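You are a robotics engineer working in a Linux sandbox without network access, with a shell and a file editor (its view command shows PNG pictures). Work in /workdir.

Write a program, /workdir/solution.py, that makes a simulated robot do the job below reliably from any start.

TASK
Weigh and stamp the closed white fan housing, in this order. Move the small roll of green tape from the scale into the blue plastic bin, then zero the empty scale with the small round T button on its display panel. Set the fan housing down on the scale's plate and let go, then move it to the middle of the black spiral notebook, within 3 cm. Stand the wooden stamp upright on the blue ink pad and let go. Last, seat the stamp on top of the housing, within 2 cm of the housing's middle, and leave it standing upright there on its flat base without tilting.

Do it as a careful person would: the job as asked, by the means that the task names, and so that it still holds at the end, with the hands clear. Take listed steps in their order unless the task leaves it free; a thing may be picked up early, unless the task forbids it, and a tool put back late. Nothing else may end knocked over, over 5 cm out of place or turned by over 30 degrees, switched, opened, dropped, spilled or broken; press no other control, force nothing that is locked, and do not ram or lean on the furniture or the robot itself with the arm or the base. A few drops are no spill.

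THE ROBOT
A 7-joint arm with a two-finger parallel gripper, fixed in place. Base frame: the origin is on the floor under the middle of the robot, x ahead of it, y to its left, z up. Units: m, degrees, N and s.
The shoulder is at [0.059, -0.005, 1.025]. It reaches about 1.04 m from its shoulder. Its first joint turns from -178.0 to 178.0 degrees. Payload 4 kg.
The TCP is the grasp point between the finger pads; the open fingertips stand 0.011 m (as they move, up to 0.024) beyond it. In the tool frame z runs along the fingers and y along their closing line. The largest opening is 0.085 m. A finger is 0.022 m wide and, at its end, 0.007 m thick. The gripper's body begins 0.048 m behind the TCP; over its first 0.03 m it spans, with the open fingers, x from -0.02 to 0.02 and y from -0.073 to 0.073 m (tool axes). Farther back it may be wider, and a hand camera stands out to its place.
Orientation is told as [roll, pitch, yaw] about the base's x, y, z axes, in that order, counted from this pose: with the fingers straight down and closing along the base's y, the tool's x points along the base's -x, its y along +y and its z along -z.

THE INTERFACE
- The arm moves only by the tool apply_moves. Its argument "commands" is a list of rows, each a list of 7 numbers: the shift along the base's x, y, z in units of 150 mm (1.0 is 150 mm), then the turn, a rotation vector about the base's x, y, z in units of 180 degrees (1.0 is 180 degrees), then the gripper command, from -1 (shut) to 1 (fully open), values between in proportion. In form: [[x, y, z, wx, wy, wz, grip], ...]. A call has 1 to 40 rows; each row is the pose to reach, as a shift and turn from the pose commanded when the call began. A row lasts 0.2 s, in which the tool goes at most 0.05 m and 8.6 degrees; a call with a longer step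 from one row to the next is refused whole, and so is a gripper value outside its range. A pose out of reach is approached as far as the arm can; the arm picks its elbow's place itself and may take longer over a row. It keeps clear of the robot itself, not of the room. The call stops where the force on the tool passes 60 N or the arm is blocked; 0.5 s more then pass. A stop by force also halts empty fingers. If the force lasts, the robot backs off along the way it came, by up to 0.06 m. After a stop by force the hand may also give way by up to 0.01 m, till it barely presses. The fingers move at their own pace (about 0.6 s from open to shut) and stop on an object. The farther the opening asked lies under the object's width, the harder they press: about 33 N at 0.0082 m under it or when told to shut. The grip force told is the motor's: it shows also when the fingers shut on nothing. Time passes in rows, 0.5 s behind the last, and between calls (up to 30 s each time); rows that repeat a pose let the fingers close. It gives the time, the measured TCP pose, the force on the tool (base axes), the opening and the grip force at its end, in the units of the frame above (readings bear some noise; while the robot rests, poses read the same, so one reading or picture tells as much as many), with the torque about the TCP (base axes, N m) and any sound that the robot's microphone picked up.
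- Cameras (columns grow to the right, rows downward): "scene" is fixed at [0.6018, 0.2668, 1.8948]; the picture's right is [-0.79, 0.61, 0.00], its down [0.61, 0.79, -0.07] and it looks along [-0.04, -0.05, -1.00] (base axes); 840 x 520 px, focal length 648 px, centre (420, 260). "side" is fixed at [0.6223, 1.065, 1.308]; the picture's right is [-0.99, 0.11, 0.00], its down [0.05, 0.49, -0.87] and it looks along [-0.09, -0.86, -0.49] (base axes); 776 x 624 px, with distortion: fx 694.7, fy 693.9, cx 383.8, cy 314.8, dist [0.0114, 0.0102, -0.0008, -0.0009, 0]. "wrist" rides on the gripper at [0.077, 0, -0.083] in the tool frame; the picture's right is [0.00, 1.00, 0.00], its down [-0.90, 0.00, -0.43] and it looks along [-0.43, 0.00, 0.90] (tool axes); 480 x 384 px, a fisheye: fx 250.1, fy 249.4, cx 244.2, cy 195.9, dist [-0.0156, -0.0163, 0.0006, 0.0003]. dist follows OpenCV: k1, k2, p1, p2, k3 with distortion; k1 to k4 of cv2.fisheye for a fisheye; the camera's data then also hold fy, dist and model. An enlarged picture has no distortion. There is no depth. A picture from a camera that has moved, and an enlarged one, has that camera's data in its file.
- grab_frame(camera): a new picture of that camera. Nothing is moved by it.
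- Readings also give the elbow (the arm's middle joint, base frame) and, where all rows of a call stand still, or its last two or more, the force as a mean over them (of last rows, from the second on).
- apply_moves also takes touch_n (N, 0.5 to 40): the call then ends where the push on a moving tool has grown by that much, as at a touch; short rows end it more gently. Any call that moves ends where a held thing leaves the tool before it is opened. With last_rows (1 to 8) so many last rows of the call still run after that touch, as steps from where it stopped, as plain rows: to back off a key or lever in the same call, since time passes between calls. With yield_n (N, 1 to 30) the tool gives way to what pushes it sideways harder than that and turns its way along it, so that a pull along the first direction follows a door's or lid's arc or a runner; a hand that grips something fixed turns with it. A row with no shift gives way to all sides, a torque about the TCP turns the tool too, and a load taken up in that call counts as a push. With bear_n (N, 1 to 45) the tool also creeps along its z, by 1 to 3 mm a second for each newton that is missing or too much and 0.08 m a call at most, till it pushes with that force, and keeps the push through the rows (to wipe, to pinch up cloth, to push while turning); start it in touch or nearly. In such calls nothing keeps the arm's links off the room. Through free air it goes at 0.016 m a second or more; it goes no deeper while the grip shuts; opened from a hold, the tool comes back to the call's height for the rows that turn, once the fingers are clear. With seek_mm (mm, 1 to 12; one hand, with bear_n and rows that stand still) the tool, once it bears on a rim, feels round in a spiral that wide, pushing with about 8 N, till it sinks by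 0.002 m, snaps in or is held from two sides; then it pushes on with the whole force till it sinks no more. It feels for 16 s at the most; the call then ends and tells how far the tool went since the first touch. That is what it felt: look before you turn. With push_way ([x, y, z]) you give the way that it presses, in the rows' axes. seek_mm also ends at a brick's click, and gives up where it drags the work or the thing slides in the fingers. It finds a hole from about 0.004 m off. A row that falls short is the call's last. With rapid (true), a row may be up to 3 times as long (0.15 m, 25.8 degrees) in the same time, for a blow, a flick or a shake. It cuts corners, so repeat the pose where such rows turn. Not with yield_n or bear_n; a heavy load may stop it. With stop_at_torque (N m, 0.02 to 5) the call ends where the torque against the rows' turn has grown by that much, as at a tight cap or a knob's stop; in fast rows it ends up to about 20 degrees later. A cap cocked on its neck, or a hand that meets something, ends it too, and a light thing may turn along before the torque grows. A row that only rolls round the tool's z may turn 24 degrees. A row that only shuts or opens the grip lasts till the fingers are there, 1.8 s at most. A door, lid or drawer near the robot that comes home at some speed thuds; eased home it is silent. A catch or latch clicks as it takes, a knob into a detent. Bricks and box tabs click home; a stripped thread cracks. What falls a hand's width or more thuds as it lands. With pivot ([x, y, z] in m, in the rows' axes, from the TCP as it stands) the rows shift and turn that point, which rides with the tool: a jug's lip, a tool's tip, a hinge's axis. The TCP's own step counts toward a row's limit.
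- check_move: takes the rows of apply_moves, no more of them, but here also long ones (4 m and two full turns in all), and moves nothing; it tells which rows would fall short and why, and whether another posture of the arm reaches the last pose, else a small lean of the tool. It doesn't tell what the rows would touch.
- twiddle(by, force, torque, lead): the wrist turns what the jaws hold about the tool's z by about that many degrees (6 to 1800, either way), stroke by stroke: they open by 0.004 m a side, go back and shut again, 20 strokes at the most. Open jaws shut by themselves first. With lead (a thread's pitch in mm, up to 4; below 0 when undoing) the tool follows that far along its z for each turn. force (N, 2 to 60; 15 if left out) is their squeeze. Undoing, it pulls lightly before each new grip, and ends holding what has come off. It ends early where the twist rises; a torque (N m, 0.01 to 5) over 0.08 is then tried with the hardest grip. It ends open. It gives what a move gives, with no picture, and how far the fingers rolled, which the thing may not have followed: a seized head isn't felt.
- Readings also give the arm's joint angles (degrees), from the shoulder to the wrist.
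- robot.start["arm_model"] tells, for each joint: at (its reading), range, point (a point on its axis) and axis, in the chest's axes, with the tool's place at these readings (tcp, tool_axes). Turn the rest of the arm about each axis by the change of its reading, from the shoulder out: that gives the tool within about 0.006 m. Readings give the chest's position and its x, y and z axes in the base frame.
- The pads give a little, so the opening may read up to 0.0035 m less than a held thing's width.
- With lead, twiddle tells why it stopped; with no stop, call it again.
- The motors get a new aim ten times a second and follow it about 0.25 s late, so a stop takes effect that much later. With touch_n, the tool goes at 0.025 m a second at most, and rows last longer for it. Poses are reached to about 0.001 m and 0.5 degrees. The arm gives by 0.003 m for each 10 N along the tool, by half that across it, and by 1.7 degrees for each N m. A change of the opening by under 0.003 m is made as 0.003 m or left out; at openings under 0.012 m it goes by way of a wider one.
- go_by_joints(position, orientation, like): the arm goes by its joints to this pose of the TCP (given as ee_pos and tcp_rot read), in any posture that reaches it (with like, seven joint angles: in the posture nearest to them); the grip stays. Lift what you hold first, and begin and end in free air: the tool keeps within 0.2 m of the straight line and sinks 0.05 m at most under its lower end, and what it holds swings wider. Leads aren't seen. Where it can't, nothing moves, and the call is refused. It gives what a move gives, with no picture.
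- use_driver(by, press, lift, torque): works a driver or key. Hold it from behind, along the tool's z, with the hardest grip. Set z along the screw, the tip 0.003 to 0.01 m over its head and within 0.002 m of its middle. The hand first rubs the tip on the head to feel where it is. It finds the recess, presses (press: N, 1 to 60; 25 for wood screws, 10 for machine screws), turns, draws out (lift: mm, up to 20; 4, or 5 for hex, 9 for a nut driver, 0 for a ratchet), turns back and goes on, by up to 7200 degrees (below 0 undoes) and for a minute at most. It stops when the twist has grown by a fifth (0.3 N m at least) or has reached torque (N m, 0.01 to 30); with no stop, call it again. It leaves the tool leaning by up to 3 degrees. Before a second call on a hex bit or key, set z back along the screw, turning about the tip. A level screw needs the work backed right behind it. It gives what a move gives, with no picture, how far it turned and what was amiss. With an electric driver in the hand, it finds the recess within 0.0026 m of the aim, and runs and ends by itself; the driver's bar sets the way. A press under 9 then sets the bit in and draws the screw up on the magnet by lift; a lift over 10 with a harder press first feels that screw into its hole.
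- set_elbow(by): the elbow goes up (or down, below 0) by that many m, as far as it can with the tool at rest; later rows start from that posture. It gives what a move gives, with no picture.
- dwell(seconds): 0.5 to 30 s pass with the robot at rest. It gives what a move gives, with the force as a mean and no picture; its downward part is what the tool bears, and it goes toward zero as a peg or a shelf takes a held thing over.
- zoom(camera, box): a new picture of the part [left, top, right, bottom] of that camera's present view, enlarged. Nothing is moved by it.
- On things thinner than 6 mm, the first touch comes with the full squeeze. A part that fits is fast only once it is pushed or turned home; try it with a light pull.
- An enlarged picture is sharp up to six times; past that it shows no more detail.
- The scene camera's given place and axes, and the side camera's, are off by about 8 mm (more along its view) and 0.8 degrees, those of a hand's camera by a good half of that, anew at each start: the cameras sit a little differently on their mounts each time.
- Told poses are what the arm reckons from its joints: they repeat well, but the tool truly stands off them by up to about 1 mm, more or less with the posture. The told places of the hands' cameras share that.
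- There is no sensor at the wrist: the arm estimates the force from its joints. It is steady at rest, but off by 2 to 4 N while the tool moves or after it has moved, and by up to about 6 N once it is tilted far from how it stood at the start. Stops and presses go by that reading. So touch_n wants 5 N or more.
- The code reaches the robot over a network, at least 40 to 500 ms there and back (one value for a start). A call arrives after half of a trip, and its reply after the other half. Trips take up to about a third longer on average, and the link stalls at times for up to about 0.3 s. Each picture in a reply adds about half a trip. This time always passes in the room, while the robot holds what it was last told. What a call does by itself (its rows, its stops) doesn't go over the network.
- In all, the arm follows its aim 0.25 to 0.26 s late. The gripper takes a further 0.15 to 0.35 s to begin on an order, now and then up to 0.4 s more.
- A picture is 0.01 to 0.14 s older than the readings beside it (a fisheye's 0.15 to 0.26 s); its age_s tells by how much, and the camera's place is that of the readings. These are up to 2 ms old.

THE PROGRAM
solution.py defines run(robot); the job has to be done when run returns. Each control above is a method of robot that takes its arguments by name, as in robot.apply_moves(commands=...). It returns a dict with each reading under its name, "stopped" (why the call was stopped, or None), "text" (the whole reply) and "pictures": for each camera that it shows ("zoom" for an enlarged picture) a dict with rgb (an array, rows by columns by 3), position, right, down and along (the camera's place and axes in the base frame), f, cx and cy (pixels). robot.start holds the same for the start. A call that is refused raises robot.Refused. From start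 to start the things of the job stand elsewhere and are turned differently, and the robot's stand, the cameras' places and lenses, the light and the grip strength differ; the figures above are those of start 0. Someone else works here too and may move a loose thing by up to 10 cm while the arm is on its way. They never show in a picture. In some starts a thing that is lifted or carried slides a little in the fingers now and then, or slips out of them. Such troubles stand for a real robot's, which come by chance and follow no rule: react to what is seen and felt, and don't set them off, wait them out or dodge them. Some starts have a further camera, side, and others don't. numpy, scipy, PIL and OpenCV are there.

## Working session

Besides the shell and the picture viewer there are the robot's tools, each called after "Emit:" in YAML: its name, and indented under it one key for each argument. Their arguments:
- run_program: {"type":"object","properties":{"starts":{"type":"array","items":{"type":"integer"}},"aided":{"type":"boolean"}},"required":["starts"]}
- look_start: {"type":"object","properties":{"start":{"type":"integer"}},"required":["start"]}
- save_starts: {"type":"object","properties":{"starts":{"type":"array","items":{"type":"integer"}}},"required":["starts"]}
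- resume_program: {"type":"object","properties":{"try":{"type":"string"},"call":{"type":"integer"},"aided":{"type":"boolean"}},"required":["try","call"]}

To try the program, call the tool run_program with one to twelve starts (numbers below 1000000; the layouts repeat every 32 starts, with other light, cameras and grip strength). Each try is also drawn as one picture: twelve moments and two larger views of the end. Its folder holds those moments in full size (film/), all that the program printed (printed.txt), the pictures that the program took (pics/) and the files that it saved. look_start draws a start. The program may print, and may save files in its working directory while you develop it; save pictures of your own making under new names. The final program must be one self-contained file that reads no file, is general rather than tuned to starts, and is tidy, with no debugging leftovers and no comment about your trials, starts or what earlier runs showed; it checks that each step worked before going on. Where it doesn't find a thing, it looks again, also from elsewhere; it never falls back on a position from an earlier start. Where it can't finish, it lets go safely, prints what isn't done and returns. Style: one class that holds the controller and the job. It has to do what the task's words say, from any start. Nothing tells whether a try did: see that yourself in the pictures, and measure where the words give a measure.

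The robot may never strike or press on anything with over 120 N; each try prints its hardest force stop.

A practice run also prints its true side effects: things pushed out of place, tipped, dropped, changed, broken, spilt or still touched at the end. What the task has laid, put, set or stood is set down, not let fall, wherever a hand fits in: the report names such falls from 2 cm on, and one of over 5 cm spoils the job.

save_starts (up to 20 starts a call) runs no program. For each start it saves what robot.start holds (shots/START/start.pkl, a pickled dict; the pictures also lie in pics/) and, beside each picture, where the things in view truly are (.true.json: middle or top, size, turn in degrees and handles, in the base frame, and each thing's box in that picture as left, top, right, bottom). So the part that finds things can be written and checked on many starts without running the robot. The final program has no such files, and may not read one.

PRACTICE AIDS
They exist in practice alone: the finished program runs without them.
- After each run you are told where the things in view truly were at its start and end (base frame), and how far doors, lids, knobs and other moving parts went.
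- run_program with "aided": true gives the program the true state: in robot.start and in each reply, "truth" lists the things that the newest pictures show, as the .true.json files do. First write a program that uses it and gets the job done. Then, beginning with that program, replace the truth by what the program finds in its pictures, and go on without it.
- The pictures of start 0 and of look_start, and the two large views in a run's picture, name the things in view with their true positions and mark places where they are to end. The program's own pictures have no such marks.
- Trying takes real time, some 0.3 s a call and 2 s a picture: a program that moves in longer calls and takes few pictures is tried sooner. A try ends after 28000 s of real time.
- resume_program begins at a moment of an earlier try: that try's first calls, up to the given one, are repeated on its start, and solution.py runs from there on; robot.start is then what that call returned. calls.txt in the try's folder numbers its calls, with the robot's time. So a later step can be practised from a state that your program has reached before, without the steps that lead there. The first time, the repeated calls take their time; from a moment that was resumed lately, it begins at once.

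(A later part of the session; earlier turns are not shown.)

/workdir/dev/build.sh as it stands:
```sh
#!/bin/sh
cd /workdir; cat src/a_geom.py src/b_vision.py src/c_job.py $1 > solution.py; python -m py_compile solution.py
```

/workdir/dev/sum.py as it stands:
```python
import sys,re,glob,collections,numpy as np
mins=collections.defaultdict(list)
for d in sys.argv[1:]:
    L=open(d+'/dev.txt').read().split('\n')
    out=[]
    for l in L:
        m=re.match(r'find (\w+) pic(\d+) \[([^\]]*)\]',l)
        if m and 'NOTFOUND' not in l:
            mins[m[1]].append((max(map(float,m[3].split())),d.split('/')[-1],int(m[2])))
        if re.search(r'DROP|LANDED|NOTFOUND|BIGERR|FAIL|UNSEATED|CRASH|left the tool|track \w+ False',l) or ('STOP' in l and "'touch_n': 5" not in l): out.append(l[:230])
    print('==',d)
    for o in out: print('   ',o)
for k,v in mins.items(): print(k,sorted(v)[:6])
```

```bash
cd /workdir && python dev/sum.py runs/026_start* | grep -v "'touch_n': 7} ee=.*w=0.0 " | cut -c1-220; grep -h "^grasp stamp" runs/026_start*/dev.txt
```

```text
== runs/026_start163
    DROP tape at [0.707 0.204 0.836] height 0.077 tilt 0
    LANDED [('insulating tape', [0.709, 0.18, 0.769], 0, -89.0)]
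    put tape PUTFAIL
    DROP stamp at [0.682 0.24  0.804] height 0.045 tilt 0
    LANDED [('rubber stamp', [0.621, 0.283, 0.775], 89, -109.0)]
    put stamp PUTFAIL
      #126 t=310.0 n=8  ee=[0.4042, -0.1289, 0.9888] err=[ -0.7  -0.5 -49.7] w=0.0852 F=[2.3, 1.0, -1.6] j=[4, 51, 84, 91, 131, -118, -176] STOP it fell short 
    DROP stamp at [ 0.418 -0.046  0.809] height 0.051 tilt 0
    LANDED [('rubber stamp', [0.388, -0.004, 0.777], 94, -152.0)]
    put stamp PUTFAIL
== runs/026_start164
    DROP tape at [0.674 0.085 0.817] height 0.058 tilt 0
    LANDED [('insulating tape', [0.684, 0.062, 0.787], 0, -110.0)]
    put tape PUTFAIL
    DROP stamp at [0.401 0.098 0.804] height 0.045 tilt 0
    LANDED [('rubber stamp', [0.402, 0.133, 0.783], 103, -169.0)]
    put stamp PUTFAIL
    DROP stamp at [0.424 0.225 0.807] height 0.048 tilt 0
    LANDED [('rubber stamp', [0.394, 0.138, 0.783], 75, -29.0)]
    put stamp PUTFAIL
      0.62  1.06  0.81  0.56  0.46 -0.19] 0.8s at [0.414  0.1724 0.7734] yaw -29 tilt 89 d=143.3 ERR [ 1.3  0.8 -9. ] truetilt 75 BIGERR
== runs/026_start165
    pick tape PICKFAIL
    DROP tape at [0.666 0.061 0.805] height 0.045 tilt 0
    LANDED [('insulating tape', [0.66, 0.05, 0.787], 0, -113.0)]
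    put tape PUTFAIL
     0.61 1.   1.09 0.85 0.86 0.56 0.56 1.   0.88 1.28 0.99 0.61 0.56 0.62] 0.8s NOTFOUND
    DROP stamp at [0.43  0.05  0.806] height 0.046 tilt 0
    LANDED [('rubber stamp', [0.434, 0.118, 0.782], 107, 112.0)]
    put stamp PUTFAIL
     -0.05  0.69  0.67  0.03] 1.0s NOTFOUND
    DROP stamp at [0.431 0.369 0.826] height 0.066 tilt 0
    LANDED [('rubber stamp', [0.424, 0.338, 0.798], 0, 31.0)]
    put stamp PUTFAIL
== runs/026_start166
    DROP tape at [0.656 0.084 0.814] height 0.054 tilt 1
    LANDED [('insulating tape', [0.677, 0.068, 0.787], 0, -61.0)]
    put tape PUTFAIL
      #80 t=191.3 n=29  ee=[0.6373, 0.0794, 0.8312] err=[ 217.8 -500.4    2.5] w=0.0028 F=[0.3, 0.0, -1.6] j=[12, 48, 9, 74, -8, 58, -39] STOP stopped in row 8: the held thing left the tool; the commanded pose is now the
    put housing PUTFAIL
      #92 t=221.8 n=25  ee=[0.4253, 0.5668, 0.8304] err=[  5.5 -12.2   1.5] w=0.0 F=[-0.3, -0.1, -1.1] j=[58, 62, 1, 44, -1, 74, -48] STOP stopped in row 23: the held thing left the tool; the commanded pose is now the me
    put housing PUTFAIL
     -0.44] 0.7s at [0.4582 0.4969 0.7643] yaw -173 tilt 20 d=83.5 ERR [-2.4 -3.4 -5. ] truetilt 22 BIGERR
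    DROP stamp at [ 0.467 -0.053  0.805] height 0.045 tilt 0
    LANDED [('rubber stamp', [0.463, 0.039, 0.778], 96, -164.0)]
    put stamp PUTFAIL
    find pad pic53 [0.36 0.29 0.   0.21] 0.2s NOTFOUND
    DROP stamp at [ 0.474 -0.005  0.805] height 0.045 tilt 0
    LANDED [('rubber stamp', [0.505, 0.044, 0.782], 107, -97.0)]
    put stamp PUTFAIL
== runs/026_start167
    find stamp pic3 [-0.01] 0.1s NOTFOUND
    DROP tape at [0.278 0.359 0.812] height 0.053 tilt 1
    LANDED [('insulating tape', [0.32, 0.355, 0.769], 0, -22.0)]
    put tape PUTFAIL
    find stamp pic8 [-0.09] 0.1s NOTFOUND
    DROP stamp at [0.332 0.316 0.804] height 0.045 tilt 0
    LANDED [('rubber stamp', [0.33, 0.322, 0.798], 0, -133.0)]
    put stamp PUTFAIL
    DROP stamp at [0.11  0.469 0.825] height 0.066 tilt 0
    LANDED [('rubber stamp', [0.156, 0.467, 0.775], 89, -147.0)]
    put stamp PUTFAIL
== runs/026_start169
     0.34 0.52 0.47 0.48 0.38 0.58 0.63 0.72 0.41 0.52 0.43 0.48 0.27 0.34] 0.7s NOTFOUND
    DROP tape at [0.551 0.285 0.84 ] height 0.08 tilt 8
    LANDED [('insulating tape', [0.583, 0.298, 0.769], 0, -49.0)]
    put tape PUTFAIL
     0.36 0.5  0.51 0.37 0.41 0.46 0.49 0.58 0.61 0.38 0.35 0.4  0.37 0.3 ] 0.6s NOTFOUND
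    DROP stamp at [0.59  0.177 0.805] height 0.045 tilt 0
    LANDED [('rubber stamp', [0.607, 0.192, 0.798], 0, -96.0)]
    put stamp PUTFAIL
    DROP stamp at [0.473 0.53  0.825] height 0.065 tilt 0
    LANDED [('rubber stamp', [0.54, 0.538, 0.782], 107, 25.0)]
    put stamp PUTFAIL
    grasp stamp pad NOPLAN FAIL
scale [(1.53, '026_start166', 21), (1.7, '026_start166', 15), (1.72, '026_start163', 0), (1.72, '026_start167', 0), (1.74, '026_start165', 27), (1.76, '026_start165', 1)]
notebook [(1.24, '026_start166', 37), (1.31, '026_start163', 31), (1.31, '026_start164', 0), (1.34, '026_start167', 29), (1.39, '026_start169', 47), (1.4, '026_start169', 29)]
pad [(1.52, '026_start169', 0), (1.52, '026_start169', 66), (1.54, '026_start166', 72), (1.55, '026_start164', 37), (1.58, '026_start167', 61), (1.59, '026_start165', 0)]
bin [(1.58, '026_start167', 12), (1.6, '026_start166', 11), (1.61, '026_start164', 11), (1.66, '026_start165', 15), (1.71, '026_start163', 14), (1.71, '026_start166', 13)]
housing [(1.39, '026_start166', 79), (1.41, '026_start163', 29), (1.44, '026_start163', 69), (1.45, '026_start167', 27), (1.49, '026_start163', 25), (1.52, '026_start166', 31)]
tape [(1.47, '026_start165', 0), (1.55, '026_start166', 0), (1.75, '026_start167', 0), (1.75, '026_start167', 11), (1.75, '026_start169', 0), (1.76, '026_start169', 11)]
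grasp stamp [0.    0.    0.075] head 0 lean [0. 0.] 0.3s
grasp stamp [0.    0.01  0.082] head 90 lean [-35.  -0.] 0.2s
grasp stamp [0.    0.    0.075] head 180 lean [-0. -0.] 0.2s
grasp stamp [0.    0.013 0.08 ] head 90 lean [-45.  -0.] 0.3s
grasp stamp [0.    0.    0.075] head 180 lean [-0. -0.] 0.2s
grasp stamp [0.    0.    0.075] head 0 lean [0. 0.] 0.2s
grasp stamp [0.    0.01  0.082] head 90 lean [-35.  -0.] 0.3s
grasp stamp [0.    0.    0.075] head 0 lean [0. 0.] 0.3s
grasp stamp [0.    0.015 0.076] head 90 lean [-60.  -0.] 0.3s
grasp stamp [0.    0.    0.075] head 0 lean [0. 0.] 0.2s
grasp stamp [0.    0.    0.075] head -90 lean [-0.  0.] 0.5s
grasp stamp [0.011 0.    0.081] head 0 lean [-40.   0.] 0.2s
grasp stamp [0.    0.    0.075] head 0 lean [0. 0.] 0.2s
grasp stamp [0.    0.    0.075] head 0 lean [0. 0.] 0.2s
grasp stamp [0.    0.    0.075] head 0 lean [0. 0.] 0.2s
grasp stamp [0.004 0.017 0.072] head -105 lean [75.  0.] 0.3s
grasp stamp [-0.001  0.     0.075] head 0 lean [5. 0.] 0.2s
grasp stamp [0.013 0.    0.08 ] head 0 lean [-45.   0.] 0.2s
grasp stamp [-0.001  0.     0.075] head 0 lean [5. 0.] 0.3s
grasp stamp [0.    0.    0.075] head 0 lean [0. 0.] 0.2s
grasp stamp [0.    0.    0.075] head 0 lean [0. 0.] 0.3s
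grasp stamp [0.    0.    0.075] head 0 lean [0. 0.] 0.2s
grasp stamp [0.    0.009 0.082] head 90 lean [-30.  -0.] 0.3s
grasp stamp [0.    0.    0.075] head 0 lean [0. 0.] 0.3s
grasp stamp [0.    0.    0.075] head 0 lean [0. 0.] 0.2s
grasp stamp [0.    0.    0.075] head 0 lean [0. 0.] 0.2s
grasp stamp [-0.001  0.     0.075] head 0 lean [10.  0.] 0.2s
grasp stamp pad NOPLAN FAIL
grasp stamp [ 0.016 -0.     0.059] head 180 lean [115.   0.] 0.3s
grasp stamp [0.014 0.    0.078] head 0 lean [-50.   0.] 0.3s
grasp stamp [-0.001  0.     0.075] head 0 lean [10.  0.] 0.3s
```

View /workdir/runs/026_start169/film.png

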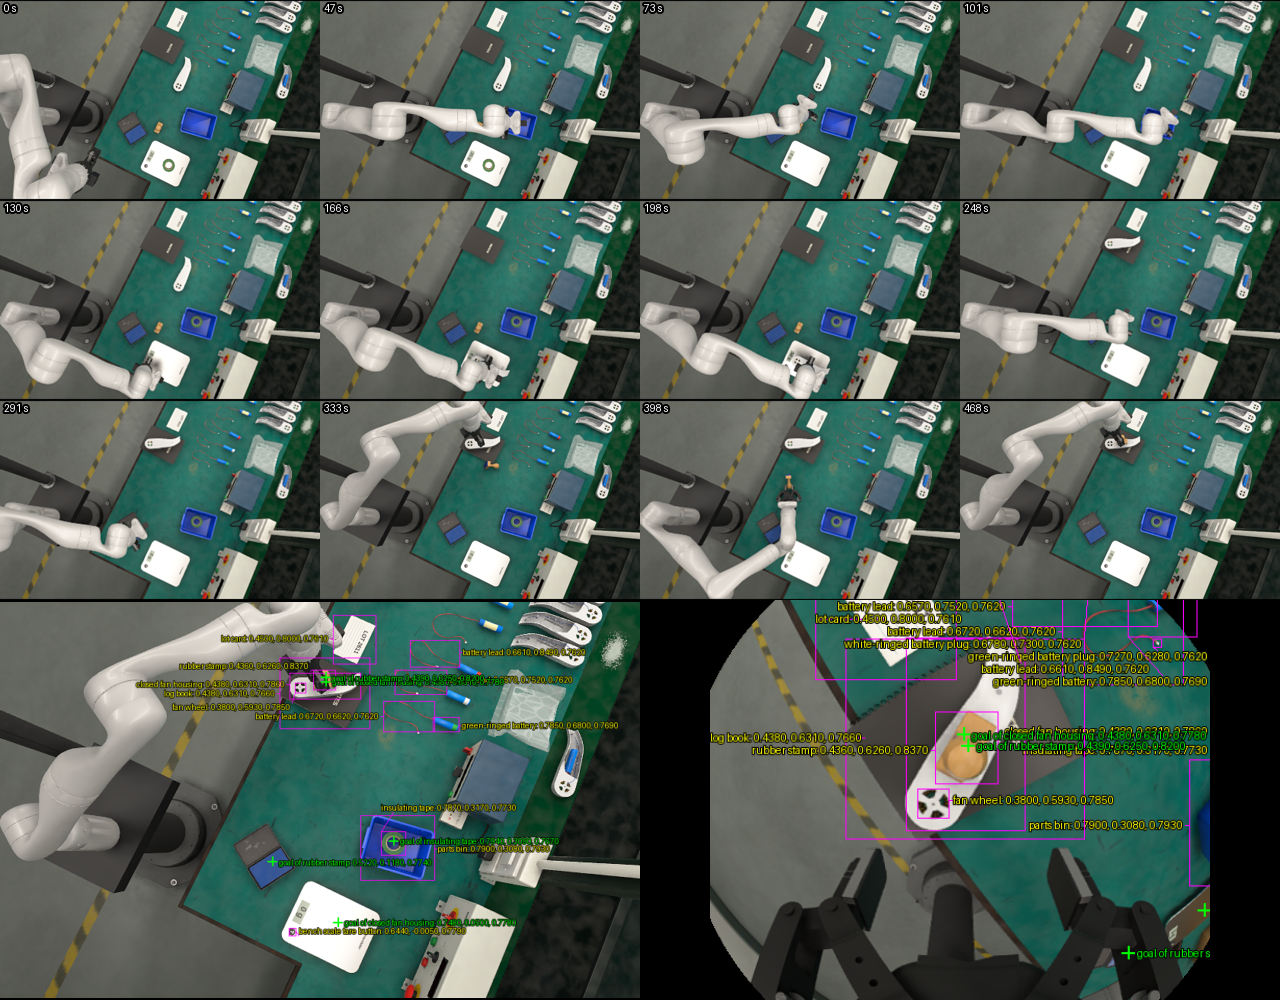

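```bash
cd /workdir && grep -n -A14 "#126 t=310.0" runs/026_start163/dev.txt | cut -c1-220; echo; grep -n -B8 "#126 t=310.0" runs/026_start163/dev.txt | cut -c1-220; echo; grep -n -B8 -A8 "PICKFAIL" runs/026_start165/dev.txt | cut -c1-220
```

```text
179:  #126 t=310.0 n=8  ee=[0.4042, -0.1289, 0.9888] err=[ -0.7  -0.5 -49.7] w=0.0852 F=[2.3, 1.0, -1.6] j=[4, 51, 84, 91, 131, -118, -176] STOP it fell short 
180-  #127 t=324.5 JOINTS ee=[0.4534, -0.1476, 1.0584] j=[-20, 15, 1, 86, 0, 78, 0] 
181-  #128 t=327.0 n=9  ee=[0.366, -0.0945, 0.9328] err=[-0.6  0.8  0.3] w=0.0852 F=[0.2, -0.8, -1.7] j=[-18, 10, 0, 118, 0, 52, 0]  
182-find stamp pic46 [1.89 1.88 1.25 0.95 0.92 1.02 1.02 0.7  0.71 0.89 0.9  0.98 0.98 0.75
183- 0.7  0.99 1.01 0.94 0.93 0.79 0.36 1.22 1.01 1.04 0.82 0.8  0.81 1.89] 0.8s at [ 0.4009 -0.1048  0.773 ] yaw -168 tilt 0 d=1.4 ERR [-0.1  0.2 -1.5] truetilt 0
184-find pad pic47 [1.44 1.73 0.86 1.73] 0.3s at [ 0.4    -0.1062  0.7585] yaw 12 tilt 0 d=0.3 ERR [-0.   0.8 -1.5] truetilt 0
185-confirm stamp pad True [1.2 1.2 0.5]
186-  #131 t=333.0 n=17  ee=[0.3841, 0.3947, 0.9338] err=[ 0.  -0.1 -0.1] w=0.0852 F=[0.8, -0.9, -2.1] j=[34, 36, -27, 82, 16, 66, -13]  
187-find housing pic48 [1.88 1.87 1.87 0.6  0.58 0.51 0.18 0.59 0.63 0.6  0.52 1.88] 1.2s at [0.4063 0.4222 0.7747] yaw -88 tilt 0 d=0.8 ERR [0.3 0.2 1.2] truetilt 0
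188-find notebook pic49 [1.41 1.45 0.92 1.41] 0.4s at [0.405  0.4213 0.7585] yaw 2 tilt 0 d=0.2 ERR [ 1.   0.3 -1. ] truetilt 0
189-confirm housing notebook True [0.3 0.8 3.2]
190-BRING stamp housing
191-  #134 t=337.0 n=5  ee=[0.3842, 0.3948, 0.9351] err=[ 0.1 -0.3  0.4] w=0.0852 F=[0.7, -0.3, -1.2] j=[34, 36, -27, 82, 16, 66, -13]  
192-find housing pic50 [1.88 1.88 1.88 0.94 0.75 0.62 0.63 0.64 0.6  0.55 1.88] 1.1s at [0.4064 0.4221 0.7746] yaw -88 tilt 0 d=0.1 ERR [0.4 0.1 1.1] truetilt 0
193-find bin pic51 [1.8  1.8  1.24 1.8 ] 0.3s at [0.5466 0.1472 0.7585] yaw -180 tilt 0 d=0.1 ERR [-1.4 -4.8 -1.5] truetilt 0

171-  #120 t=298.4 n=36  ee=[0.4026, -0.1162, 0.8846] err=[0.4 0.4 0. ] w=0.0299 F=[2.2, 2.6, -0.9] j=[4, 62, 80, 99, 124, -110, -168]  
172-track stamp True 2.3 tilt 1
173-find pad pic45 [1.65 1.55 1.08 1.55] 0.4s at [ 0.3989 -0.1059  0.7585] yaw 11 tilt 0 d=1.3 ERR [-1.1  1.1 -1.5] truetilt 0
174-  #122 t=301.5 n=8 {'touch_n': 7} ee=[0.401, -0.1134, 0.8667] err=[-0.7 -0.6 -0.6] w=0.0299 F=[2.9, 0.9, 0.2] j=[5, 63, 79, 101, 123, -108, -167]  
175-  #123 t=304.7 n=20 {'touch_n': 5} ee=[0.4018, -0.1128, 0.8553] err=[ 0.1 -0.  12. ] w=0.0299 F=[2.5, 1.7, -0.7] j=[5, 64, 78, 102, 122, -107, -167] STOP stopped in row 12: the force on the tool changed by as much as
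176-  #124 t=306.2 n=2  ee=[0.4017, -0.1128, 0.8553] err=[-0.1  0.   0. ] w=0.0597 F=[1.6, 2.0, 0.6] j=[5, 64, 78, 102, 122, -107, -167]  
177-  #125 t=308.5 n=8  ee=[0.4049, -0.1284, 0.9203] err=[-0.3  0.5 -0.1] w=0.0597 F=[2.9, 1.1, -2.0] j=[4, 58, 81, 96, 127, -112, -171]  
178-put stamp True
179:  #126 t=310.0 n=8  ee=[0.4042, -0.1289, 0.9888] err=[ -0.7  -0.5 -49.7] w=0.0852 F=[2.3, 1.0, -1.6] j=[4, 51, 84, 91, 131, -118, -176] STOP it fell short 

22-grasp tape [-0.006 -0.021  0.028] head -15 lean [0. 0.] 1.7s
23-  #12 t=55.5 n=7  ee=[0.6965, -0.0208, 0.8805] err=[-0.3  0.7 -0.8] w=0.0368 F=[-0.6, 0.3, 0.2] j=[7, 54, 23, 54, -18, 76, 4]  
24-  #13 t=58.2 n=10 {'touch_n': 10} ee=[0.6969, -0.0224, 0.8515] err=[ 0.1 -0.9  0.2] w=0.0368 F=[-0.4, 1.8, -1.2] j=[7, 55, 22, 56, -19, 71, 5]  
25-find tape pic5 [1.88 0.42 0.47 1.88] 0.2s at [ 6.992e-01 -3.000e-04  7.779e-01] yaw 8 tilt 0 d=0.7 ERR [ 1.2 -0.3  0.4] truetilt 0
26-  #15 t=62.3 n=14 {'touch_n': 8} ee=[0.6961, -0.0217, 0.8062] err=[-0.3  0.4 -0.1] w=0.0368 F=[-0.7, -0.9, -0.4] j=[7, 58, 21, 60, -20, 66, 6]  
27-  #16 t=64.0 n=2  ee=[0.6962, -0.0218, 0.8063] err=[ 0.1 -0.1  0.1] w=0.0 F=[-0.6, -0.9, -0.4] j=[7, 58, 21, 60, -20, 66, 6]  
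28-  #17 t=65.4 n=2  ee=[0.6962, -0.0218, 0.8063] err=[0. 0. 0.] w=0.012 F=[-0.7, -0.9, -0.5] j=[7, 58, 21, 60, -20, 66, 6]  
29-  #18 t=67.7 n=8  ee=[0.6958, -0.0219, 0.877] err=[-0.3 -0.1  0.7] w=0.012 F=[0.0, 0.1, -0.7] j=[7, 53, 22, 55, -18, 74, 5]  
30:pick tape PICKFAIL
31-  #19 t=71.0 n=13  ee=[0.5626, 0.282, 0.9198] err=[ 0.2  0.3 -0.1] w=0.0851 F=[1.1, 0.3, 0.5] j=[36, 42, 14, 69, -10, 70, 6]  
32-find bin pic6 [1.76 1.11 0.84 1.76] 0.4s at [0.593  0.2984 0.7599] yaw 123 tilt 0 d=0.5 ERR [ 1.3  0.6 -0.1] truetilt 0
33-find stamp pic7 [1.75 1.37 1.29 0.77 0.83 0.76 0.78 0.78 0.77 0.85 0.65 0.84 0.85 0.69
34- 0.6  1.13 1.13 0.99 1.   1.07 1.   1.16 0.87 0.92 0.9  1.07 0.94 1.76] 0.7s at [0.3285 0.1478 0.7592] yaw 91 tilt 0 d=0.3 ERR [ 4.5  0.8 -0.3] truetilt 0
35-  #22 t=75.8 n=12  ee=[0.6643, -0.0009, 0.9369] err=[ 0.1 -0.6 -1. ] w=0.0851 F=[1.3, 0.6, 0.1] j=[9, 46, 22, 59, -16, 78, 10]  
36-find tape pic8 [1.89 0.34 0.37 0.38 0.38 0.04] 0.2s at [0.64   0.0307 0.7776] yaw 8 tilt 0 d=66.8 ERR [2.  0.7 0.1] truetilt 0
37-obstacles tape 0
38-grasp tape [ 0.011 -0.019  0.028] head 30 lean [ 0. -0.] 1.4s
```

```bash
cd /workdir && dev/build.sh && wc -l solution.py && grep -n -i -E "truth|open\(|pickle|debug|dev\b|start [0-9]" solution.py; python -m pyflakes solution.py 2>&1 | head; cp solution.py /tmp/solution_v6_clean.py
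```

```text
1344 solution.py
python3.13: No module named pyflakes
```

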